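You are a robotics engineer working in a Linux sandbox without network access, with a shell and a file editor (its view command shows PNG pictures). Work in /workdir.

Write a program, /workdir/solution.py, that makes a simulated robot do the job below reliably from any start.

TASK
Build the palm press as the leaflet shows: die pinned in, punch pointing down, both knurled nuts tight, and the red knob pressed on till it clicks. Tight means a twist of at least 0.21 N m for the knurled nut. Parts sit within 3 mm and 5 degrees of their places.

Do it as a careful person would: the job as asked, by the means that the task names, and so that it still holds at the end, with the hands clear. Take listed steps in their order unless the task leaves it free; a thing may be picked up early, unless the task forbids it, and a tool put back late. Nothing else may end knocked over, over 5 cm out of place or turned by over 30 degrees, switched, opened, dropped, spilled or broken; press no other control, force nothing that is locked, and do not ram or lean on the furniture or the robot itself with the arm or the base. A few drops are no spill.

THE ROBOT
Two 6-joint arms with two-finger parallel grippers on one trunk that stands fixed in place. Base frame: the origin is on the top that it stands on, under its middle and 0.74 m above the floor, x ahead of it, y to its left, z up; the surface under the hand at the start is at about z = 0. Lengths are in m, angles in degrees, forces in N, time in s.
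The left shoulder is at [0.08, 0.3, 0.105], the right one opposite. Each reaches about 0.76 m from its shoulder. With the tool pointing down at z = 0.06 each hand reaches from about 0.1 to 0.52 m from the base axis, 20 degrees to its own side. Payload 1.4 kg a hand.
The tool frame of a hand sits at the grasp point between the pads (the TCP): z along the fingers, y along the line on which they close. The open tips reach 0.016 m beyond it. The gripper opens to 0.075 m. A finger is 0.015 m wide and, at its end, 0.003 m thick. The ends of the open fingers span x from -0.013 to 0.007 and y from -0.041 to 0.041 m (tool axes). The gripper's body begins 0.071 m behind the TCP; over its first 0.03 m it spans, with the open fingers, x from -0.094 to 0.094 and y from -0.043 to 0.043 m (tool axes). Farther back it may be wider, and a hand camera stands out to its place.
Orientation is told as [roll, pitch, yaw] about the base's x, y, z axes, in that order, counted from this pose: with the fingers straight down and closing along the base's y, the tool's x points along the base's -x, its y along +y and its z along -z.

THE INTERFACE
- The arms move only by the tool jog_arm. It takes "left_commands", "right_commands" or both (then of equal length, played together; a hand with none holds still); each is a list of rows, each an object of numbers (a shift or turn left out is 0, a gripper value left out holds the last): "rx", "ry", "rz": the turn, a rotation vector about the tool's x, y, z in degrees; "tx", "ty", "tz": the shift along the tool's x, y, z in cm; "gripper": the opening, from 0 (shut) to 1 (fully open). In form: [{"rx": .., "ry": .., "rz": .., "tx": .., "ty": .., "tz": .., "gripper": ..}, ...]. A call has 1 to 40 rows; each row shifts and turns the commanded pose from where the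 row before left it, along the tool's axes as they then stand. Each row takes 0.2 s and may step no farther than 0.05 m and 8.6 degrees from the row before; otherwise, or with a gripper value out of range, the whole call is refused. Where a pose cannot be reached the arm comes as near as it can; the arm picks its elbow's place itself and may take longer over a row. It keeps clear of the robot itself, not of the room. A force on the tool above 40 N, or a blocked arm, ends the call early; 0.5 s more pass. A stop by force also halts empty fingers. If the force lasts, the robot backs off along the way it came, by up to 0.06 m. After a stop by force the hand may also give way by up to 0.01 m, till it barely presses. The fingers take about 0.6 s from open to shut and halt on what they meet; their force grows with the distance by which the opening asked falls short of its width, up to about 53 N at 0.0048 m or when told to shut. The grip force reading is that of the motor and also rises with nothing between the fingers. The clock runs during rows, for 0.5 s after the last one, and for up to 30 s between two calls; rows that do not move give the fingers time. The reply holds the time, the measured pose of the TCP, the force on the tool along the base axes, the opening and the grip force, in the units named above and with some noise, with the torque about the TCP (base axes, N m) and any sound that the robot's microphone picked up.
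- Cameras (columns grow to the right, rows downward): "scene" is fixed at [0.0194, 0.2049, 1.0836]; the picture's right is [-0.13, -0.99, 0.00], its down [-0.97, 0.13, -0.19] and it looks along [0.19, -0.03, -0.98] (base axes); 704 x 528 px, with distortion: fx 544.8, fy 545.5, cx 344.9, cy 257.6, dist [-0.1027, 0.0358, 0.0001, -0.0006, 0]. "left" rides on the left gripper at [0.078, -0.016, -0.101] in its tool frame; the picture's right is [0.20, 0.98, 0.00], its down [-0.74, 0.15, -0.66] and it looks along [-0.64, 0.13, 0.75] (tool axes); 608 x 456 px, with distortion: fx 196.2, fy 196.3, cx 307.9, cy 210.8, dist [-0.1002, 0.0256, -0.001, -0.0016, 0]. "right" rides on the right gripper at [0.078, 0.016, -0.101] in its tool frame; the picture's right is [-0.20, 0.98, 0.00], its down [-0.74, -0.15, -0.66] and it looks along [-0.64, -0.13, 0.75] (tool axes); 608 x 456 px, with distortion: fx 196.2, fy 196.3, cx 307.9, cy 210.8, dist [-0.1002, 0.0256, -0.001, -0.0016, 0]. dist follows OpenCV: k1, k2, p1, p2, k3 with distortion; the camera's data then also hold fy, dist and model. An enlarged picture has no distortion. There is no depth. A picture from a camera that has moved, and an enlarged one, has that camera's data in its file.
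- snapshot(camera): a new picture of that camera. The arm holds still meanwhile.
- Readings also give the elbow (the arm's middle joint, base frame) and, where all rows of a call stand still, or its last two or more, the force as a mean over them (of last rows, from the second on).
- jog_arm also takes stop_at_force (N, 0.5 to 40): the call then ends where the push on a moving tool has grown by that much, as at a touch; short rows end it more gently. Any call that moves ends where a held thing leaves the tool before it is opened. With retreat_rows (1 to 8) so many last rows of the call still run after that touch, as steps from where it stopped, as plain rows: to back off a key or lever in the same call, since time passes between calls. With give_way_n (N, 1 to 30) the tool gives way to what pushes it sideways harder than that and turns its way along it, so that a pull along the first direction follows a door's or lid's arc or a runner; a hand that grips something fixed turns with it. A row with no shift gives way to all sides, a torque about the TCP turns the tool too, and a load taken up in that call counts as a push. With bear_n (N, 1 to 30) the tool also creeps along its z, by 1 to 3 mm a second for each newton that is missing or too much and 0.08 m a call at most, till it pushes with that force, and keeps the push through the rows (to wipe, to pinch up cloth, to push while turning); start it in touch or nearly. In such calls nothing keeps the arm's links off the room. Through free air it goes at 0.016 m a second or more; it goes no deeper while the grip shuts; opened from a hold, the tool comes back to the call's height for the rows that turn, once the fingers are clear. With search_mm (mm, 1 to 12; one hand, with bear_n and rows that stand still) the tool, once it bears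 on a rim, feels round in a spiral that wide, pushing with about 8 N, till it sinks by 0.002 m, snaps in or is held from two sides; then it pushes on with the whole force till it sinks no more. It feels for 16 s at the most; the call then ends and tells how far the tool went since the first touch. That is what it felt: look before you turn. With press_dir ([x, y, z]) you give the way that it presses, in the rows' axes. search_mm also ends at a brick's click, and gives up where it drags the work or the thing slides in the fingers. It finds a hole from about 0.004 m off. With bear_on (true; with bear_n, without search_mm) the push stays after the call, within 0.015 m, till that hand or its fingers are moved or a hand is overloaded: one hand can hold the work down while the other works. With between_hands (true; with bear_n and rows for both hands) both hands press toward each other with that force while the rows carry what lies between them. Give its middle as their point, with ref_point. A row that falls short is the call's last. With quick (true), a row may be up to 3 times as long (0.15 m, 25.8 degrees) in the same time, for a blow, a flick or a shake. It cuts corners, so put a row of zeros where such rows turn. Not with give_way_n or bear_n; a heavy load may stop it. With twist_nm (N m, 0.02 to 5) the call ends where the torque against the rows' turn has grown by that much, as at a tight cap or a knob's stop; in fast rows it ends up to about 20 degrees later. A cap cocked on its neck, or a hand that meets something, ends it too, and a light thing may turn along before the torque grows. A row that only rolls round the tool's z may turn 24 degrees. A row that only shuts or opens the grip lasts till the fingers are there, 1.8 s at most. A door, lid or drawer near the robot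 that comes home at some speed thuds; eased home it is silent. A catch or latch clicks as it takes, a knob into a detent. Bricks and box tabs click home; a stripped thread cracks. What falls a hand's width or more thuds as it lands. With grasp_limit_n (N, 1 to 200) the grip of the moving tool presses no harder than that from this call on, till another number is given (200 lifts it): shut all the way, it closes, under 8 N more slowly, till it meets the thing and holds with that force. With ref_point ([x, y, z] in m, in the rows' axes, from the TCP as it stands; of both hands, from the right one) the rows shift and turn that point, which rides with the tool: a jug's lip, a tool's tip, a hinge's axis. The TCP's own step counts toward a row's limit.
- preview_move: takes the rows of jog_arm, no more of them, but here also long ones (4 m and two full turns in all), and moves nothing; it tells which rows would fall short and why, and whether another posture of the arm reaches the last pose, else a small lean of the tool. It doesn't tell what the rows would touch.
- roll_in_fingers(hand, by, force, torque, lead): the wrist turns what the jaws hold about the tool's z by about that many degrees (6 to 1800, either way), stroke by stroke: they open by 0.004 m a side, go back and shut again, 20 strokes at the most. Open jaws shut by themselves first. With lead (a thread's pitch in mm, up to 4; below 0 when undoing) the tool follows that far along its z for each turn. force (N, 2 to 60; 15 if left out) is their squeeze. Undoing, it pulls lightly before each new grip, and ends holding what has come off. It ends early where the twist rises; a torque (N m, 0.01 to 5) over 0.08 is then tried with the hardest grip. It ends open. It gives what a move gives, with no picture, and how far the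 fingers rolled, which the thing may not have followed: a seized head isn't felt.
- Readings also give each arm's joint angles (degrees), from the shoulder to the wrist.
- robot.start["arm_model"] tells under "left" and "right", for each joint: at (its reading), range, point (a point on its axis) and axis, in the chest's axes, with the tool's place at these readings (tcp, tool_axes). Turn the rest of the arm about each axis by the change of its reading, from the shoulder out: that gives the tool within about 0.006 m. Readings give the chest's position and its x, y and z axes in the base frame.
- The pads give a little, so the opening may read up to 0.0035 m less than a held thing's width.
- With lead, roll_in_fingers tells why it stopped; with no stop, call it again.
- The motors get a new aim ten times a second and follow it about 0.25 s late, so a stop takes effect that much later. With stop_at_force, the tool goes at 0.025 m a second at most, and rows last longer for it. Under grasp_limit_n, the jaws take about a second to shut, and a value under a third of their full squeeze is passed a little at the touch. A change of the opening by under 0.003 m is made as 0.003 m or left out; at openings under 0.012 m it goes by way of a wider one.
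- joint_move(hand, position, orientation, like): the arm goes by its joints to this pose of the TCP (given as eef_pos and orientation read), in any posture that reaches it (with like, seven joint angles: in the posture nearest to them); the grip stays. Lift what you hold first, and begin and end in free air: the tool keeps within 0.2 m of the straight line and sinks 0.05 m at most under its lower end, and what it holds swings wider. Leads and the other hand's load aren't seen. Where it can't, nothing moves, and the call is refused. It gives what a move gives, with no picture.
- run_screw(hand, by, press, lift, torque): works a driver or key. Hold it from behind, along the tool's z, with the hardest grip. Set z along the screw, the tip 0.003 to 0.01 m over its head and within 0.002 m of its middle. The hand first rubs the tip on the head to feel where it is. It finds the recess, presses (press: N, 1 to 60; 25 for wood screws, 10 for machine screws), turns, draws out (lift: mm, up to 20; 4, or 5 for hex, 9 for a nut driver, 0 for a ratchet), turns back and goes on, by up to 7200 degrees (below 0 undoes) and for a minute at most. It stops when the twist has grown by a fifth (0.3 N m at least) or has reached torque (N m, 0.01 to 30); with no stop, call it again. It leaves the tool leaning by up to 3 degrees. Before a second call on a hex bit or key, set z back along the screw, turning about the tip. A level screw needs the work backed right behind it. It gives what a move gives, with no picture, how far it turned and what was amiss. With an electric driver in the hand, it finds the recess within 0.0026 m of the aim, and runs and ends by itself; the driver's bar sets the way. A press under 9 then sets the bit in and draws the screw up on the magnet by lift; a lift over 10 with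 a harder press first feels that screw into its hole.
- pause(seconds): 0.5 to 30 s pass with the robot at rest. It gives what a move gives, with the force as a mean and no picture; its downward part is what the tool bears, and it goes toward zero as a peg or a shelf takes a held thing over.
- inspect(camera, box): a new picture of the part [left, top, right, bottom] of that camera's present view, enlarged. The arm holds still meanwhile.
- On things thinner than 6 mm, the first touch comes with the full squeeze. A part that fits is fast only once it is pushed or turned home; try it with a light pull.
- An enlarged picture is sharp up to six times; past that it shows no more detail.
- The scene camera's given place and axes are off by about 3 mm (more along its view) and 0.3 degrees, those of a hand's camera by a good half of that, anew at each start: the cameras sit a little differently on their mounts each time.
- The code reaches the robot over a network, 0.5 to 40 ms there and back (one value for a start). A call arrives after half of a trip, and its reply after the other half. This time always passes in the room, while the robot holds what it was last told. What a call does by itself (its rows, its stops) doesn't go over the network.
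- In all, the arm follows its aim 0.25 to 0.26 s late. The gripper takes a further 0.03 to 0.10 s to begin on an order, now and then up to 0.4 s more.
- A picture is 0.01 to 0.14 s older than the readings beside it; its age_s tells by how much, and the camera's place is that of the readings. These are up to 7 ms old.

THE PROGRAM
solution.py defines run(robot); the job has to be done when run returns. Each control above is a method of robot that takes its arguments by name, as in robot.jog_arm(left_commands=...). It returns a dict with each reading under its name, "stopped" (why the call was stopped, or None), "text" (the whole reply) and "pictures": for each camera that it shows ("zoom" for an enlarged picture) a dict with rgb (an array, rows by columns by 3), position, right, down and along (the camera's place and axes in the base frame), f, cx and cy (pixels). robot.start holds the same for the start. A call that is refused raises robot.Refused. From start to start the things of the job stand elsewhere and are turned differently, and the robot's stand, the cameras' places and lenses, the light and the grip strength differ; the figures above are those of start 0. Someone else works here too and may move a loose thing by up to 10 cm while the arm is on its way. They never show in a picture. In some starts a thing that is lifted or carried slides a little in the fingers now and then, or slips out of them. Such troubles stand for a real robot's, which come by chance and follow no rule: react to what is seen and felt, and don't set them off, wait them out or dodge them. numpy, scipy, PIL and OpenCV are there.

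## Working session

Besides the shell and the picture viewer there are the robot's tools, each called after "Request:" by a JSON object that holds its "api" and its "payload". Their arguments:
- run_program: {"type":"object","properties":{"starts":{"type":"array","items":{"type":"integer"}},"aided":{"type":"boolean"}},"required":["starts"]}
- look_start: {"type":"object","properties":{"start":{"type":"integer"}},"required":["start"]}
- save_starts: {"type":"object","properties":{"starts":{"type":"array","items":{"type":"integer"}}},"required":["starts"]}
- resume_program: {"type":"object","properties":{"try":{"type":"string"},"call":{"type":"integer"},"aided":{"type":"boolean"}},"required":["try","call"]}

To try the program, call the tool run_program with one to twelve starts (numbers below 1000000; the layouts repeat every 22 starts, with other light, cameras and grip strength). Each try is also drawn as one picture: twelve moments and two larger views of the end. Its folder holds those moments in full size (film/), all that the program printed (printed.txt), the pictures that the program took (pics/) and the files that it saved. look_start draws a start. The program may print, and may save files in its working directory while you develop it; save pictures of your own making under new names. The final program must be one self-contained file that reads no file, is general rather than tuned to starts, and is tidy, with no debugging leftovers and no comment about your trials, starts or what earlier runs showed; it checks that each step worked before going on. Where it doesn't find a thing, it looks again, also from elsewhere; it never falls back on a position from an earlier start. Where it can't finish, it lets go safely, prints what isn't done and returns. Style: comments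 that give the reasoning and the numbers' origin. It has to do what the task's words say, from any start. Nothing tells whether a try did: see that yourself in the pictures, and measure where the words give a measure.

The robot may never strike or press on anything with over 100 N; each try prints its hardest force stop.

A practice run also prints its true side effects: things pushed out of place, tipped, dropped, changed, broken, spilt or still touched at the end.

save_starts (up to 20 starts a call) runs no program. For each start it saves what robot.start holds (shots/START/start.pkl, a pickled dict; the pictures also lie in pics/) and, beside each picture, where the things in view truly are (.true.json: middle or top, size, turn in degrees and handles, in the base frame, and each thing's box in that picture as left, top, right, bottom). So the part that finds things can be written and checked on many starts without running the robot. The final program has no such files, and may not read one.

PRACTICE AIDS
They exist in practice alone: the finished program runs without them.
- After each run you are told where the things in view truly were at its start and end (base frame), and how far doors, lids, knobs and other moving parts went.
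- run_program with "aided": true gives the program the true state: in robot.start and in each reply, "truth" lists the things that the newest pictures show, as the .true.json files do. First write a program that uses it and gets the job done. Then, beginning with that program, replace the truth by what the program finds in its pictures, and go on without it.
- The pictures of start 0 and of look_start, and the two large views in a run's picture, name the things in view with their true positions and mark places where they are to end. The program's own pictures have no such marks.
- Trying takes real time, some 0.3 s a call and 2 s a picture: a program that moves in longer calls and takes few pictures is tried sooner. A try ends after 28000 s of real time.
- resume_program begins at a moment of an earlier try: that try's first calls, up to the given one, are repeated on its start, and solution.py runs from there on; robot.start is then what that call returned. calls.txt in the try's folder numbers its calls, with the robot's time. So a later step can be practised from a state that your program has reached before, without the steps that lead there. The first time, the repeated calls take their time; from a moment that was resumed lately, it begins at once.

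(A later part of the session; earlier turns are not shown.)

```bash
cd /workdir/dev; cat src/55_finding.py src/60_survey.py
```

```text
# ---------------------------------------------------------------- finding things on the table

CELL = 2 * MM
TABLE_TOP = np.moveaxis(np.mgrid[-0.06:0.68:CELL, -0.68:0.62:CELL, 0.01:0.011], 0, -1)[:, :, 0]
# A thing's score is the sum of two shares: of its paint and edges, and of the edges that fit within
# a pixel. From LIKELY on it is kept, and from SURE on it needs no second look.
LIKELY, SURE = 1.0, 1.27


def among_things(table, camera, picture, *but):
    """Tell the picture what stands in its view: the things known for sure and the robot itself."""
    things = [thing for thing in table.standing(*but) if thing.score > SURE] + FIXTURES[:2]
    for arm in table.arms:
        things += table.bodies(arm)[:1 if arm is camera else None]
        if arm.held and arm.held not in but:
            things.append(Thing(arm.held.kind, arm.pose @ arm.grip))
    picture.hiders = picture.hiders + [(thing.kind.solids, thing.T) for thing in things]
    return picture


def from_arms(points):
    """How far points of the table lie from the nearer arm's foot."""
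    return np.min([np.linalg.norm(points[..., :2] - foot[:2], axis=-1) for foot in ARM_BASE.values()], axis=0)


def guesses(view, patch, kinds):
    """Each way in which one of the kinds could lie so as to cover about this patch of table."""
    pixel, area = view.project(patch.mean(0)), len(patch) * CELL ** 2
    for kind in kinds:
        for number, rest in enumerate(kind.rests):
            still = kind.round and abs(rest[2, 2]) > 0.99
            half = any(abs((rest @ alike @ inv(rest))[2, 2] - 1) < 0.01 for alike in kind.alike[1:])
            for yaw in (0,) if still else range(0, 180 if half else 360, 12):
                T = spin(yaw * DEG) @ rest
                painted = apply(T, kind.painted)
                middle = (painted.min(0) + painted.max(0)) / 2
                move = view.on_level(pixel, middle[2])[0] - middle
                shadow = view.on_level(view.project(painted + move), patch[0, 2])[:, :2]
                # Part of it may be hidden, or it may run together with a neighbour.
                if (0.3 < area / cv2.contourArea(cv2.convexHull(np.float32(shadow))) < 3
                        and (kind not in PARTS or from_arms(move) < 0.6)):
                    yield number > 0, Thing(kind, pose(at=move) @ T)


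def doubt_of(T, across, yaw):
    """The covariance of a lying thing's pose; height and lean are open where it is propped up."""
    propped = np.abs(T[2, :3]).max() < np.cos(3 * DEG)
    return spread(across, 4, 5, yaw) if propped else spread(across, 1, 0.5, yaw)


def in_view(picture, kind, T):
    """1 if three quarters of the thing show. A few edges of a hidden thing may fit by chance."""
    return min(picture.shows(apply(T, kind.skin)).mean() / 0.75, 1)


def best_guess(picture, options, slide):
    """The option that the picture bears out best, after each has been slid and fitted; or None."""
    clues, slid, fitted = {}, [], []
    for thing in options:
        kind = thing.kind
        if kind not in clues:
            clues[kind] = Clues(picture, thing.middle, kind.radius / 25)
        slid.append((*clues[kind].slide(kind, thing.T, slide), kind))
    slid.sort(key=lambda result: -result[0])
    slid = sorted(((merit * in_view(picture, kind, T), T, kind) for merit, T, kind in slid[:20]),
                  key=lambda result: -result[0])
    for kind in clues:
        for merit, T, _ in [result for result in slid if result[2] is kind][:2]:
            if merit > max(0.25, 0.7 * slid[0][0]):
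                T = clues[kind].slide(kind, T, 4 * MM)[1]
                reaches = np.array([4, 3, 2, 1.2]) / clues[kind].scale
                T, agreement, _ = fit(kind.solids, T, [picture], doubt_of(T, 6, 6),
                                      [*np.maximum(reaches, 3), 3, 2], kind.middle)
                score = (clues[kind].match(kind, T, 1)[0] + agreement) * in_view(picture, kind, T)
                fitted.append(Thing(kind, T, float(score)))
    if options: note("guess", picture, *((lambda t: (t.kind, t.T))(max(fitted, key=lambda t: t.score)) if fitted else ()), n=len(options), best=sorted([(round(t.score, 2), t.kind.name) for t in fitted])[::-1][:3], at=options[0].middle)
    return max(fitted, key=lambda thing: thing.score, default=None)


def admit(table, thing):
    """Take a find into the list of things, unless a better one takes the same room."""
    if thing is None or thing.score < LIKELY:
        return False
    rivals = [other for other in table.standing() if other.overlaps(thing)]
    if any(rival.score >= thing.score or rival.built or rival is table.base for rival in rivals):
        return False
    table.things = [other for other in table.things if other not in rivals] + [thing]
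    return True


def find_leaflet(table, picture):
    """Try the leaflet all over the far table: bright paper, a green panel, darker table round it."""
    bright = ramp(picture.smooth.sum(2) / picture.grey.sum(), 1.2, 1.6)
    green = paints(picture.smooth, picture.grey, 40)["green"]
    rest = LEAFLET.rests[0]
    paper = np.array([(0, y, z) for y in range(-200, 201, 50) for z in (6, 95, 140, 230, 285)])
    panel = np.array([(0, y, z) for y in (-168, -140, -100, -73) for z in (19, 48, 76)])
    around = np.array([(0, y, -14) for y in range(-200, 201, 50)] + [(0, y, z) for y in (222, -222) for z in (10, 30)])
    places = np.mgrid[0.4:0.66:0.008, -0.4:0.4:0.01, 0:1].reshape(3, -1).T
    best = 0, None
    for yaw in np.arange(-30, 31, 3) * DEG:
        merit = 0
        for points, image in ((paper, bright), (panel, green), (around, 1 - bright)):
            pixels = picture.project(apply(spin(yaw) @ rest, points * MM) + places[:, None])
            merit += cv2.remap(image, np.float32(pixels), None, cv2.INTER_LINEAR, borderValue=0.3).mean(1) / 3
        best = max(best, (merit.max(), pose(rz(yaw), places[merit.argmax()]) @ rest), key=lambda pair: pair[0])
    known = table.best(LEAFLET)
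    note("leaflet", merit=best[0], at=apply(best[1], LEAFLET.middle), yaw=yaw_of(best[1]) / DEG)
    if 2 * best[0] > (known[0].score if known else 1.44):
        T = fit(LEAFLET.solids, best[1], [picture], spread(6, 0.5, 0.5, 2), (6, 4, 3, 2), LEAFLET.middle)[0]
        note("leaflet", picture, LEAFLET, T, at=apply(T, LEAFLET.middle))
        table.things = [thing for thing in table.things if thing not in known] + [Thing(LEAFLET, T, 2 * best[0])]


def identify(table, camera, wide, paint, patch, kinds):
    """What makes this patch of paint, if anything known does. Upright things are tried first."""
    options = list(guesses(wide, patch, [kind for kind in kinds if kind.paint == paint]))
    if not options:
        return None
    points = np.vstack([patch[::5], *(thing.corners for _, thing in options)])
    picture = among_things(table, camera, camera.look(points))
    keep_patch(picture, paint, patch)
    slide, best = 0.8 * np.linalg.norm(patch - patch.mean(0), axis=1).max() + 4 * MM, None
    for tipped in (False, True):
        found = best_guess(picture, [thing for other, thing in options if other == tipped], slide)
        if found and (best is None or found.score > best.score + 0.1):
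            best = found
        if best and best.score > SURE + 0.15 and best.kind not in table.fallen:
            break
    return best


def find_rod(table, camera, block):
    """The rod is hard to see by its paint, so try it in each of the block's two holes."""
    options = [Thing(ROD, block.T @ shift(x * MM, 0, 6 * MM)) for x in (26.5, -26.5)]
    if all(in_view(camera.view(), ROD, rod.T) == 1 for rod in options):
        picture = among_things(table, camera, camera.look(np.vstack([rod.corners for rod in options])), block)
        picture.hiders.append(([Box((-50, 50), (-25, 25), (0, 21))], block.T))
        admit(table, best_guess(picture, options, 3 * MM))


def survey(table, camera, kinds=LOOSE):
    """Add the things that show in this camera's view. Returns the places that were not made out."""
    wide = among_things(table, camera, camera.snapshot())
    keep_patch(wide, None, None)
    pixels = wide.project(TABLE_TOP).astype(np.float32)
    # A hand's camera judges nothing from a view that is flatter than 30 degrees.
    rays = TABLE_TOP - wide.eye
    framed = (((pixels > 2) & (pixels < wide.size - 3)).all(2) & (rays @ wide.T[:3, 2] > 0)
              & (np.linalg.norm(rays[..., :2], axis=2) < (2.5 if camera is table.scene else 1.75) * wide.eye[2]))
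    image = cv2.remap(wide.rgb, pixels, None, cv2.INTER_LINEAR, borderMode=cv2.BORDER_REPLICATE)
    unsure = []
    for paint, sure in paints(cv2.blur(np.float32(image), (2, 2)), wide.grey, 70 * MM / CELL).items():
        left, changed = (sure > 0.5) & framed, True
        for _ in range(12):
            if changed:
                covered = left.copy()
                covered[left] = ~wide.shows(TABLE_TOP[left])
                left &= cv2.dilate(np.uint8(covered), np.ones((5, 5), np.uint8)) == 0
                # Slivers along known things go; holes and shadows within one thing are bridged.
                left = cv2.morphologyEx(np.uint8(left), cv2.MORPH_OPEN, np.ones((3, 3), np.uint8)) > 0
                labels = cv2.connectedComponents(cv2.dilate(np.uint8(left), np.ones((3, 3), np.uint8)))[1]
            patch = left & (labels == np.bincount(labels[left], minlength=1).argmax())
            if patch.sum() < 15:
                break
            found = identify(table, camera, wide, paint, TABLE_TOP[patch], kinds)
            changed = admit(table, found)
            if changed:
                wide.hiders.append((found.kind.solids, found.T))
            else:
                left &= ~patch
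            if found and 0.6 < found.score < SURE:
                unsure.append(found.middle * [1, 1, 0] + 0.01 * UP)
    for block in table.best(BLOCK) if ROD in lacking(table, kinds) else ():
        find_rod(table, camera, block)
    return unsure


def lacking(table, kinds):
    """Those of the kinds of which not every one has been seen for sure."""
    return [kind for kind in kinds if sum(thing.score > SURE for thing in table.best(kind)) < kind.count]


def lookouts(table):
    """Postures with the hand about 0.2 m high and bent down as far as it goes."""
    for arm, swing, (shoulder, elbow), roll in itertools.product(
            table.arms, range(-105, 106, 15), ((-25, 106), (10, 70)), (-100, -50, 0, 50, 100)):
        yield arm, np.array([swing, shoulder, elbow, 84, 90, roll]) * DEG


def well_seen(table, arm, q, spots):
    """Which spots of the table the hand's camera sees steeply and near enough from joint angles q."""
    view = among_things(table, arm, arm.view(arm.error.tool(q)[0]))
    rays = spots - view.eye
    near = np.linalg.norm(rays[:, :2], axis=1) < 1.5 * view.eye[2]
    near[near] = view.shows(spots[near], 25) & view.shows(spots[near] + 30 * MM * UP, 25)
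    return near


def look_over(table, kinds, centre=(0.25, 0), radius=1.0):
    """Survey the table round this point, from lookout after lookout, till these kinds are found."""
    spots = TABLE_TOP[5::20, 5::20].reshape(-1, 3)
    spots = spots[(np.linalg.norm(spots[:, :2] - centre[:2], axis=1) < radius)
                  & (from_arms(spots) < 0.56) & (from_arms(spots) > 0.08)]
    options = [(arm, q + table.random.normal(0, 1.5 * DEG, 6) * [3, 1, 1, 0, 0, 3])
               for arm, q in lookouts(table) if arm.held is None]
    least, doubted = max(len(spots) // 100, 1), []
    for _ in range(12):
        sure = [thing for thing in table.standing() if thing.score > SURE]
        spots = spots[nearest(spots[:, None], sure + FIXTURES) > 10 * MM]
        if not lacking(table, kinds) or not len(spots):
            break
        seen = [well_seen(table, arm, q, spots).sum() for arm, q in options]
        for k in np.argsort(seen)[::-1]:
            arm, q = options[k]
            table.park(table.other(arm))
            if table.clearance(arm, q, FULL_GAP, table.standing())[0] > 25 * MM:
                break
        if seen[k] < least:
            break
        del options[k]
        table.travel(arm, q, FULL_GAP)
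        unsure = survey(table, arm)
        note("lookout", side=arm.side, q=str(np.round(q / DEG)), gain=int(seen[k]), of=len(spots), lack=[k.name for k in lacking(table, kinds)])
        spots = spots[~well_seen(table, arm, q, spots)]
        # What was not made out gets a second look, from elsewhere.
        for place in unsure:
            if sum(norm(place - other) < 30 * MM for other in doubted) < 2:
                doubted.append(place)
                spots = np.vstack([spots, np.tile(place, (8, 1))])
    if not lacking(table, PARTS):
        table.things = [thing for thing in table.things if thing in table.best(thing.kind)]


# ---------------------------------------------------------------- learning the arms' errors

def locate_camera(table, pictures, starts, covariance, reaches):
    """Fit the base from each start; returns the camera's true pose, the agreement and the covariance."""
    picture = pictures[0]
    seen, agreement, covariance = max(
        (fit(BASE.solids, start, pictures, covariance, reaches, apply(inv(start), picture.eye))
         for start in starts), key=lambda result: result[1])
    camera = table.base.T @ inv(seen) @ picture.T
    for each in pictures: note("base", each, BASE, seen, ag=agreement, moved=between(picture.T, camera))
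    return camera, agreement, covariance


def learn_from_base(table, arm, loose):
    """One sighting for the arm's error model; `loose` while the camera may be several degrees off."""
    picture = arm.look(table.base.corners, 25 if loose else 10)
    base = table.base.T
    starts = [base]
    if loose:
        clues = Clues(picture, base[:3, 3], 2.5 * MM)
        for _ in range(2):
            middle = picture.project(base[:3, 3])
            old, new = picture.rays([middle, middle + clues.match(BASE, base, 20)[1]])
            swing = turn(np.cross(old, new) / norm(old) / norm(new))
            base = pose(swing, picture.eye - swing @ picture.eye) @ base
        starts = [nudged(base, np.r_[0, 0, 0, new / norm(new) * roll * DEG]) for roll in (0, -4, 4)]
    camera, agreement, covariance = locate_camera(
        table, [picture], starts, spread(20, 20, 5, 5) if loose else spread(5, 5, 1.5, 1.5),
        (20, 14, 10, 8, 5, 4, 3, 2) if loose else (10, 6, 4, 3, 2))
    if agreement > 0.55:
        arm.error.learn(arm.q, camera, covariance)
    return agreement > 0.55


def views_of_base(table, arm):
    """Postures that differ in every joint and from which the hand's camera sees the base."""
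    toward = np.arctan2(*(table.base.T[:3, 3] - ARM_BASE[arm.side])[1::-1])
    # Heading (from the line to the base), tilt, the tool's distance from the base, its height.
    for heading, tilt, back, height in ((0, 25, 60, 230), (-45, 30, 40, 240), (-85, 15, 0, 220),
                                        (-20, 45, 100, 220), (20, 20, 130, 210), (50, 35, 40, 230),
                                        (90, 15, 30, 215), (10, 25, -10, 215)):
        heading = toward + heading * DEG
        at = table.base.T[:3, 3] + rz(heading) @ [-back * MM, 0, height * MM]
        # The wrist bends only so far: lean the hand outward till the arm reaches the pose.
        poses = [nudged(hand(at, heading, tilt * DEG), np.r_[0, 0, 0, rz(toward) @ [0, -lean * DEG, 0]])
                 for lean in range(0, 40, 5)]
        q = arm.error.joints(poses)
        q = q[joint_room(q) > 4 * DEG][:1]
        if len(q) and table.clearance(arm, q, FULL_GAP, table.standing())[0] > 25 * MM:
            yield q[0]


def calibrate(table, arm):
    learnt = 0
    for q in views_of_base(table, arm):
        table.travel(arm, q)
        learnt += learn_from_base(table, arm, loose=learnt < 3)
    if learnt < 4:
        raise Trouble(f"the {arm.side} hand's camera does not make out the press base")


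def find_base(table, camera):
    """Look for the base with this camera; a hand first turns to the middle of the table."""
    for arm in table.arms:
        table.park(arm)
    if camera in table.arms:
        table.travel(camera, np.r_[50 * DEG, LIFTED, 0])
    table.things = []
    survey(table, camera, [BASE])
    if not table.things:
        raise Trouble("the press base is not in view")
    T = table.best(BASE)[0].T
    table.base = Thing(BASE, shift(*T[:2, 3]) @ spin(yaw_of(T)))
    table.things = [table.base]


def set_up(table):
    """Find the base, learn both arms' errors from it, and look the table over."""
    for camera in (table.scene, *table.arms):
        try:
            find_base(table, camera)
            for arm in table.arms:
                table.park(table.other(arm))
                arm.error.forget()
                calibrate(table, arm)
                if arm is table.arms[0]:
                    # The arm knows better than that first view where on the table the base is.
                    table.base.T = arm.error.recentre() @ table.base.T
                table.travel(arm, np.r_[35 * DEG, LIFTED, 0])
                find_leaflet(table, arm.snapshot())
            return look_over(table, [*PARTS, BLOCK, REST])
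        except Trouble as trouble:
            last = trouble
    raise last
```

```bash
cd /workdir/dev; cat src/70_handling.py
```

```text
# ---------------------------------------------------------------- choosing a grip

SPARE_GAP = 14 * MM     # the fingers open this much wider than the part to go round it
SQUEEZE = 8 * MM        # this much narrower to hold it; the full force comes from 4.8 mm on
LET_GO = 5 * MM         # and this much to let go of it in the press
LIFT = 45 * MM          # a part goes straight up so far: over its neighbours, the rod out of its block


class Grip:
    """The tool's pose in a part's frame, and the width that the fingers close on."""

    def __init__(self, T, width, tilt=0.0, key=None):
        self.T, self.width, self.tilt, self.key = T, width, tilt, key


def grips_on(kind, T, tilts):
    """Ways to take a part that lies at T: pads level, fingers down or leaning along the pads."""
    for number, (point, axis, width, below) in enumerate(kind.grips):
        pinch = apply(T, point)
        turns = np.arange(0, 360, 15) if kind.round else (0, 180)
        for angle in turns:
            closing = T[:3, :3] @ (rz(angle * DEG) @ axis if kind.round else axis * np.cos(angle * DEG))
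            if abs(closing[2]) > (0.1 if kind.round else 0.35):
                continue
            for tilt in np.array(tilts) * DEG:
                rot = hand(pinch, np.arctan2(-closing[0], closing[1]), tilt)[:3, :3]
                rot = turn(np.cross(rot[:, 1], closing)) @ rot
                # The lowest corner of the 14 mm wide tips stays 2.5 mm over the table.
                drop = min(below, pinch[2] - 2.5 * MM) - 7 * MM * abs(np.sin(tilt))
                depth = np.clip(TIP_DEPTH - drop / np.cos(tilt), 0, 14 * MM)
                grip = inv(T) @ pose(rot, pinch - depth * rot[:, 2])
                # Grips that differ only by a turn of a round part serve alike at the other end.
                key = (number, *np.round(grip[2] * [20, 20, 20, 500]), 0 if kind.round else angle)
                yield Grip(grip, width, tilt, key)


class Seat:
    """A part's place in the press: its pose T there, and how it gets there.

    entries: heights over T at which it meets something that it has to slip over or into, the
    first one first; marks: the points of the part that meet it; slides: it may be let go on the
    way down, once the post comes near the palm.
    """

    def __init__(self, table, kind, x, y, z, entries, marks=((0, 0, 0),), slides=False, hover=12):
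        self.kind, self.T = kind, table.base.T @ shift(x * MM, y * MM, z * MM)
        self.entries, self.marks, self.slides = np.array(entries) * MM, np.array(marks) * MM, slides
        self.hover = self.entries[0] + hover * MM

    def poses(self):
        turns = [spin(angle * DEG) for angle in range(0, 360, 15)] if self.kind.round else [np.eye(4)]
        return [self.T @ turned @ alike for turned in turns for alike in self.kind.alike]


def comfort(q):
    """0 to 1: room to the joints' ends, and distance from the wrist's singular sideways posture."""
    room = np.minimum(joint_room(q), 75 * DEG - np.abs(np.nan_to_num(q[..., 4]) - np.pi / 2)).min(-1)
    return np.where(room > 1.5 * DEG, np.minimum(room / (8 * DEG), 1), 0)


def joints_above(arm, tools, heights):
    """Joint angles for each tool pose raised by each of the heights."""
    raised_tools = np.repeat(np.array(tools)[:, None], len(heights), axis=1)
    raised_tools[..., 2, 3] += heights
    return arm.error.joints(raised_tools).reshape(len(tools), len(heights), 6)


def pick_merit(table, arm, thing, T, grip, q):
    """0 to 1 for a pick with joint angles q (from the grip up); 0 where the hand has no room."""
    gap = min(grip.width + SPARE_GAP, FULL_GAP)
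    room = table.clearance(arm, q, gap, table.standing(thing), floor=False).min()
    skin = apply(grip.T, hand_skin(arm.side, gap))
    itself = Thing(thing.kind, np.eye(4)).distance(skin).min()
    room = min(room, apply(T @ grip.T, BODY_SKIN[arm.side])[:, 2].min())
    clear = min(room, itself) > 3 * MM and apply(T, skin)[:, 2].min() > 1.5 * MM
    return min(room / (15 * MM), 1) if clear else 0


def plan_seating(table, arm, seat, grip, thing, planned=()):
    """The best of the seat's equal poses for this grip: (merit, pose, height to let go at)."""
    poses = [T for T in [*planned, *seat.poses()] if (T @ grip.T)[2, 2] < 0.1]
    if not poses:
        return 0, None, None
    heights = np.linspace(0, seat.hover, int(seat.hover / (6 * MM)) + 2)
    q = joints_above(arm, [T @ grip.T for T in poses], heights[[0, -1]])
    if seat.kind is NUT:
        # There has to be room for a quarter turn clockwise.
        q = np.hstack([q, joints_above(arm, [T @ spin(-90 * DEG) @ grip.T for T in poses], [0])])
    # The nearer arm is the stiffer and the more exact one.
    merits = (comfort(q) * (1 - 0.3 * np.abs(np.nan_to_num(q[:, 0, 5])) / np.pi)
              * (1.25 - norm(seat.T[:2, 3] - ARM_BASE[arm.side][:2])))
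    best = 0, None, None
    for k in np.argsort(-merits)[:8]:
        if merits[k] <= best[0]:
            break
        path = joints_above(arm, [poses[k] @ grip.T], heights)[0]
        room = table.clearance(arm, np.nan_to_num(path), grip.width + LET_GO, table.standing(thing))
        lowest = 0
        if seat.slides:
            lowest = 1 + max(np.flatnonzero(room < 5 * MM), default=-1)
            if lowest >= len(heights) or heights[lowest] > 60 * MM:
                continue
        least = room[lowest:].min()
        merit = merits[k] * np.interp(least, (-1 * MM, 0, 5 * MM), (0, 0.5, 1)) * (1 - 3 * heights[lowest])
        if merit > best[0]:
            best = merit, poses[k], heights[lowest]
    return best


def reachable_grips(table, thing, T, tilts):
    """(merit, arm, grip, joint path) for each grip on the part at T that an arm reaches; best first."""
    options, grips = [], list(grips_on(thing.kind, T, tilts))
    for arm in table.arms if grips else ():
        q = joints_above(arm, [T @ grip.T for grip in grips], np.linspace(0, LIFT, 4))
        for grip, path, ease in zip(grips, q, comfort(q)):
            if ease > 0:
                # Grips near 15 degrees give the camera its best view of the part in the fingers.
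                liking = (1 - 0.25 * abs(grip.tilt - 15 * DEG)) * (1 - 0.1 * abs(path[0, 5]) / np.pi)
                options.append((ease * liking, arm, grip, path))
    return sorted(options, key=lambda option: -option[0])


class Plan:
    """Which arm takes a part by which grip, the pose it goes to, and how far over it it is let go."""

    def __init__(self, merit=0.0, arm=None, grip=None, goal=None, release=0.0):
        self.merit, self.arm, self.grip, self.goal, self.release = merit, arm, grip, goal, release


def plan_direct(table, thing, T, seat, seatings):
    """The best way from pose T on the table straight to the seat; `seatings` saves work between calls."""
    best = Plan()
    for merit, arm, grip, path in reachable_grips(table, thing, T, (20, 10, 30, 0, 40, -10)):
        if merit <= best.merit:
            break
        if (arm, grip.key) not in seatings:
            seatings[arm, grip.key] = grip, plan_seating(table, arm, seat, grip, thing)
        like, (seating, goal, release) = seatings[arm, grip.key]
        if merit * seating > best.merit:
            merit *= seating * pick_merit(table, arm, thing, T, grip, path)
            if merit > best.merit:
                best = Plan(merit, arm, grip, goal @ like.T @ inv(grip.T), release)
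    return best


def free_spots(table, thing):
    """Places on the table with room for the part and a hand, well apart, the roomiest first."""
    spots = np.mgrid[0.14:0.43:0.02, -0.5:0.51:0.02, 0.01:0.02].reshape(3, -1).T
    room = nearest(spots[:, None], table.standing(thing) + FIXTURES, 0.2) - thing.kind.radius
    merit = np.minimum(room, 0.06) - 0.3 * np.abs(from_arms(spots) - 0.28) - 0.03 * np.abs(spots[:, 1])
    chosen = []
    for k in np.argsort(-merit):
        if room[k] > 10 * MM and all(norm(spots[k] - other) > 0.06 for other in chosen):
            chosen.append(spots[k])
    return chosen[:12]


def ways_to_set_down(kind, T, grip):
    """Resting poses over the origin that a turn about the closing axis brings the part into."""
    closing = grip.T[:3, 1]
    for rest, alike in itertools.product(kind.rests, kind.alike):
        ups = [(rest @ alike)[2, :3]]
        if kind.round:
            ups = [np.cross(closing, UP) * side * norm(ups[0][:2]) + ups[0][2] * UP for side in (1, -1)]
        for up in ups:
            if abs(up @ closing) < 0.1:
                rot = tipping(T[:3, :3] @ up).T @ T[:3, :3]
                yield kind.resting(rot)


def plan_relay(table, thing, seat, seatings):
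    """A place and pose on the table from which the part can be seated, or else stands more upright."""
    kind, spots, best, tried = thing.kind, free_spots(table, thing), Plan(), {}

    def tipped(T):
        return min(lean_of(T @ alike) for alike in kind.alike)

    for merit, arm, grip, path in reachable_grips(table, thing, thing.T, range(-50, 51, 10)):
        if merit <= best.merit or len(tried) > 40:
            break
        merit *= pick_merit(table, arm, thing, thing.T, grip, path)
        poses = [shift(*spot[:2]) @ spin(yaw * DEG) @ rest
                 for rest in ways_to_set_down(kind, thing.T, grip)
                 if tipped(rest) < max(tipped(thing.T) - 45 * DEG, 5 * DEG) and (rest @ grip.T)[2, 2] < -0.5
                 for spot in spots for yaw in range(0, 360, 30)]
        if merit <= best.merit or not poses:
            continue
        q = joints_above(arm, [T @ grip.T for T in poses], np.linspace(0, LIFT, 4))
        merits = merit * comfort(q) * np.linspace(1, 0.9, len(q))
        for k in np.argsort(-merits):
            if merits[k] <= best.merit or len(tried) > 40:
                break
            value = merits[k] * pick_merit(table, arm, thing, poses[k], grip, q[k])
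            if value > best.merit:
                name = tuple(np.round(poses[k][:3].ravel(), 2))
                if name not in tried:
                    tried[name] = plan_direct(table, thing, poses[k], seat, seatings).merit
                value *= max(min(tried[name] / 0.5, 1), 0.1 * (tipped(thing.T) > 45 * DEG))
                if value > best.merit:
                    best = Plan(value, arm, grip, poses[k])
                if value > 0.7 * merit:
                    break
    return best


# ---------------------------------------------------------------- picking up

class NotThere(Trouble):
    """A thing is not where it was taken to be."""

    def __init__(self, text, thing):
        super().__init__(text)
        self.thing = thing


def measure_lying(table, arm, thing, covariance, slide):
    """Measure a part from the hand that is about to take it; returns the new covariance."""
    kind = thing.kind
    picture = among_things(table, arm, arm.look(thing.corners, 6 + slide / MM), thing)
    merit, T = Clues(picture, thing.middle, kind.radius / 25).slide(kind, thing.T, slide)
    T, agreement, covariance = fit(kind.solids, T, [picture], covariance, (10, 7, 5, 3, 3, 2), kind.middle)
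    note("lying", picture, kind, T, merit=merit, ag=agreement, moved=between(thing.T, T), at=apply(T, kind.middle))
    if merit + agreement < 0.85:
        raise NotThere(f"the {kind.name} is not where it was seen", thing)
    if kind in (COLLAR, SPRING) and slide > 10 * MM and abs(T[2, 2]) > 0.9:
        # From straight above the two look alike; this view shows their heights.
        twins = [Thing(twin, shift(*T[:2, 3])) for twin in (COLLAR, SPRING)]
        best = best_guess(picture, twins, 10 * MM)
        if best and best.kind is not kind:
            thing.kind, thing.T, thing.score = best.kind, best.T, best.score
            raise Trouble(f"what seemed a {kind.name} is a {best.kind.name}")
    thing.T = T
    return covariance


def measure_held(table, arm):
    """Measure how the part sits in the fingers. It may have slid or turned along the pads."""
    thing, tool = arm.held, arm.pose
    kind, thing.T = thing.kind, tool @ arm.grip
    picture = arm.look(thing.corners, 12)
    reaches = (14, 10, 7, 5, 3, 3, 2)
    T, agreement, _ = fit(kind.solids, thing.T, [picture], spread(1.5, 1.0, 1.5, 1.5), reaches, kind.middle)
    note("held", picture, kind, T, ag=agreement, moved=between(thing.T, T), grip=apply(inv(tool) @ T, kind.middle))
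    keep_held(picture, arm, T)
    if agreement < 0.85 * thing.agreement or norm(between(thing.T, T)[:3]) > 1.5 * MM:
        axes = np.kron(np.eye(2), tool[:3, :3])
        along_pads = axes @ np.diag(np.r_[np.array([3, 0.7, 3]) * MM, np.array([1, 5, 1]) * DEG] ** 2) @ axes.T
        pinch = apply(inv(thing.T), tool[:3, 3])
        for down, tip in itertools.product((0, 3, 6, 10), (0, 7, -7)):
            start = tool @ pose(ry(tip * DEG), -down * MM * tool[2, :3] * [1, 0, 1]) @ arm.grip
            slid, merit, _ = fit(kind.solids, start, [picture], along_pads, reaches, pinch)
            if merit > agreement + 0.03:
                T, agreement = slid, merit
        note("slid", picture, kind, T, ag=agreement, moved=between(thing.T, T), grip=apply(inv(tool) @ T, kind.middle))
    if agreement < 0.3:
        raise Trouble(f"the {kind.name} does not sit in the fingers as it was taken")
    thing.T, thing.agreement, arm.grip = T, agreement, inv(tool) @ T


def pick(table, arm, thing, grip):
    table.park(table.other(arm))
    gap = min(grip.width + SPARE_GAP, FULL_GAP)
    table.travel(arm, arm.error.joints(raised(thing.T @ grip.T, LIFT))[0], gap)
    covariance = measure_lying(table, arm, thing, doubt_of(thing.T, 5, 4) + spread(0, 1.7, 0.5, 0), 15 * MM)
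    arm.line(raised(thing.T @ grip.T, 20 * MM))
    measure_lying(table, arm, thing, covariance + spread(1, 0.5, 0.3, 0.3), 3 * MM)
    arm.line(raised(thing.T @ grip.T, 2 * MM), 6 * MM)
    arm.settle(thing.T @ grip.T, 0.8 * MM)
    before = arm.pose
    arm.width = grip.width
    arm.set_gap(grip.width + 3 * MM)
    arm.set_gap(grip.width - SQUEEZE, 3 * MM)
    note("shut", gap=arm.opening, force=arm.reply[arm.side + "_grip_force"], aim=between(thing.T @ grip.T, before),
         pulled=between(before, arm.pose))
    if not arm.holding:
        raise NotThere(f"the fingers closed to {arm.opening / MM:.0f} mm on the {thing.kind.name}", thing)
    arm.held, arm.grip, thing.agreement = thing, inv(arm.pose) @ thing.T, 0.0
    measure_held(table, arm)
    arm.line(raised(arm.pose, LIFT), 6 * MM)


def lower(arm, goal, height, step):
    """Go down the line over `goal` to this height; False if the part is held up on the way."""
    for _ in range(30):
        now = arm.height_over(goal)
        if now < height + 1.5 * MM:
            return True
        aim = max(height, now - step)
        arm.line(raised(goal, aim) @ inv(arm.grip), 3 * MM, free=False)
        note("lower", aim=aim, off=between(raised(goal, aim), arm.pose @ arm.grip), force=arm.reply[arm.side + "_contact_force"], push=arm.push)
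        if arm.height_over(goal) - aim > 0.7 * (now - aim) and arm.push > 6 * MM:
            break
    return False


def let_go(table, arm, T):
    """Stop pushing, open the fingers a little and go up; the part is left at T."""
    arm.send(arm.joints(arm.pose) + arm.bias)
    arm.set_gap(arm.opening + LET_GO + 2 * MM, 4 * MM)
    arm.held.T, arm.held = T, None
    table.withdraw(arm)


def set_down(table, arm, goal):
    """Stand the held part on the table at about this pose."""
    table.travel(arm, arm.error.joints(raised(goal, LIFT) @ inv(arm.grip))[0])
    above = raised(goal, 10 * MM) @ inv(arm.grip)
    arm.line(above, 6 * MM)
    arm.settle(above, 1 * MM)
    # The table's height is known to a few millimetres here, so feel for it.
    lower(arm, goal, -10 * MM, 3 * MM)
    let_go(table, arm, raised(arm.pose @ arm.grip, -arm.height_over(goal)))


def put_aside(table, arm):
    """Set the held part down on a free spot, if the arm can in one of its resting poses."""
    thing, grip = arm.held, Grip(inv(arm.grip), arm.width)
    thing.T = arm.pose @ arm.grip
    rests = [*ways_to_set_down(thing.kind, thing.T, grip), thing.kind.resting(thing.T[:3, :3])]
    for rest in sorted(rests, key=lambda rest: norm(between(rest, thing.T)[3:])):
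        poses = [shift(*spot[:2]) @ spin(yaw * DEG) @ rest
                 for spot in free_spots(table, thing) for yaw in range(0, 360, 30)]
        q = joints_above(arm, [T @ grip.T for T in poses], np.linspace(0, LIFT, 4))
        for k in np.argsort(-comfort(q), kind="stable")[:20]:
            if comfort(q[k]) > 0 and table.clearance(arm, q[k], arm.width, table.standing()).min() > -MM:
                return set_down(table, arm, poses[k])
    raise Trouble(f"there is no place to set the {thing.kind.name} down")


# ---------------------------------------------------------------- seating

def stud_points(table):
    """For each stud, points on its tip and its foot."""
    return [apply(table.base.T, np.array([(x + dx, y + dy, z) for z in (POST_TOP + 8, STUD_TOP)
                                          for dx, dy in ((4, 0), (-4, 0), (0, 4), (0, -4))]) * MM)
            for x, y in POSTS]


def with_press(table, arm, picture):
    """Tell the picture about the parts that are built in or held."""
    if arm.held:
        arm.held.T = arm.pose @ arm.grip
    picture.hiders = picture.hiders + [(t.kind.solids, t.T) for t in table.things
                                       if t.built or t is arm.held]
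    return picture


def sight_press(table, arm, doubt):
    """Correct the hand's pose, which may be `doubt` mm off, by pictures of the base and the studs."""
    view = with_press(table, arm, arm.view())
    studs = [points for points in stud_points(table) if view.shows(points).mean() > 0.3]
    pictures = [arm.look(table.base.corners)] + [arm.look(points, 12) for points in studs]
    camera, agreement, _ = locate_camera(
        table, [with_press(table, arm, picture) for picture in pictures], [table.base.T],
        spread(doubt, doubt, doubt / 4, doubt / 4), (16, 10, 6, 4, 3, 2))
    if agreement < 0.4:
        raise NotThere("the press is not where it was seen", table.base)
    arm.fix = camera @ inv(arm.error.tool(arm.q)[0] @ arm.error.seat())


def beside(table, arm, tool):
    """A pose near `tool` from which the held part does not cover the studs."""
    def studs_in_view(T):
        view = arm.view(T)
        view.hiders = [(arm.held.kind.solids, T @ arm.grip)]
        return with_press(table, arm, view).shows(np.vstack(stud_points(table))).mean()

    options = [tool @ shift(y=y * MM) for y in (0, 25, -25, 35, -35)]
    options = [T for T in options if joint_room(arm.joints(T))[0] > DEG and table.clearance(
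        arm, arm.joints(T), arm.width, table.standing(), arm.load)[0] > 6 * MM] or [tool]
    return max(options, key=lambda T: studs_in_view(T) - 8 * norm(T[:3, 3] - tool[:3, 3]))


def hover(table, arm, seat, goal):
    """Carry the part over its seat, steered by pictures of it and of the press."""
    table.travel(arm, arm.error.joints(beside(table, arm, raised(goal, seat.hover) @ inv(arm.grip)))[0])
    measure_held(table, arm)
    sight_press(table, arm, 2)
    above = raised(goal, seat.hover) @ inv(arm.grip)
    arm.line(above, 6 * MM)
    if seat.hover > seat.entries[0] + 20 * MM:
        arm.settle(above, 1 * MM)


def line_up(table, arm, seat, goal, entry):
    """Look again, and bring the part's marks to 2.5 mm over what they have to enter."""
    measure_held(table, arm)
    sight_press(table, arm, 0.6)
    above = raised(goal, entry + 2.5 * MM) @ inv(arm.grip)
    arm.line(above, 4 * MM)
    arm.settle(above, 0.5 * MM, apply(arm.grip, seat.marks))
    note("start", off=between(above, arm.pose))


def insert(table, arm, seat, goal, release):
    """Lower the part over or into each thing that it meets, down to `release` over its seat."""
    for entry in seat.entries[seat.entries >= release]:
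        if not lower(arm, goal, entry + 4 * MM, 15 * MM):
            raise Trouble(f"the {seat.kind.name} is held up {arm.height_over(goal) / MM:.0f} mm over its place")
        for attempt in range(4):
            if attempt or entry == seat.entries[0] or not seat.slides:
                line_up(table, arm, seat, goal, entry)
            if lower(arm, goal, max(release, entry - 6 * MM), 4 * MM) or arm.height_over(goal) < entry - 4 * MM:
                break
            arm.feel_for_hole()
            note("felt", off=between(goal, arm.pose @ arm.grip), text=arm.reply["stopped"])
            if arm.height_over(goal) < entry - 4 * MM:
                break
            arm.line(raised(goal, entry + 4 * MM) @ inv(arm.grip), 4 * MM, free=False)
        else:
            raise Trouble(f"the {seat.kind.name} does not go in")
    if not lower(arm, goal, release, 15 * MM) and arm.height_over(goal) > release + 5 * MM:
        raise Trouble(f"the {seat.kind.name} is held up {arm.height_over(goal) / MM:.0f} mm over its place")
    note("down", by=arm.height_over(goal))


def seen_at(table, arm, thing, T):
    """Look for a part at about pose T in the press. Returns its pose as measured, or None."""
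    def shown(tool):
        view = among_things(table, arm, arm.view(tool), thing)
        return view.shows(apply(T, thing.kind.skin)).mean()

    others = sorted(views_of_base(table, arm), key=lambda q: -shown(arm.error.tool(q)[0]))[:2]
    for q in [None] * int(shown(arm.pose) > 0.4) + others:
        if q is not None:
            table.travel(arm, q, FULL_GAP)
        sight_press(table, arm, 2)
        picture = among_things(table, arm, arm.look(apply(T, thing.kind.corners), 10), thing)
        seen, agreement, _ = fit(thing.kind.solids, T, [picture], spread(0.7, 2.5, 1.5, 1.5),
                                 (14, 10, 7, 5, 3, 3, 2), thing.kind.middle)
        note("after", picture, thing.kind, seen, ag=agreement, off=between(T, seen), shown=shown(arm.pose))
        if agreement > 0.35:
            return seen
    return None
```

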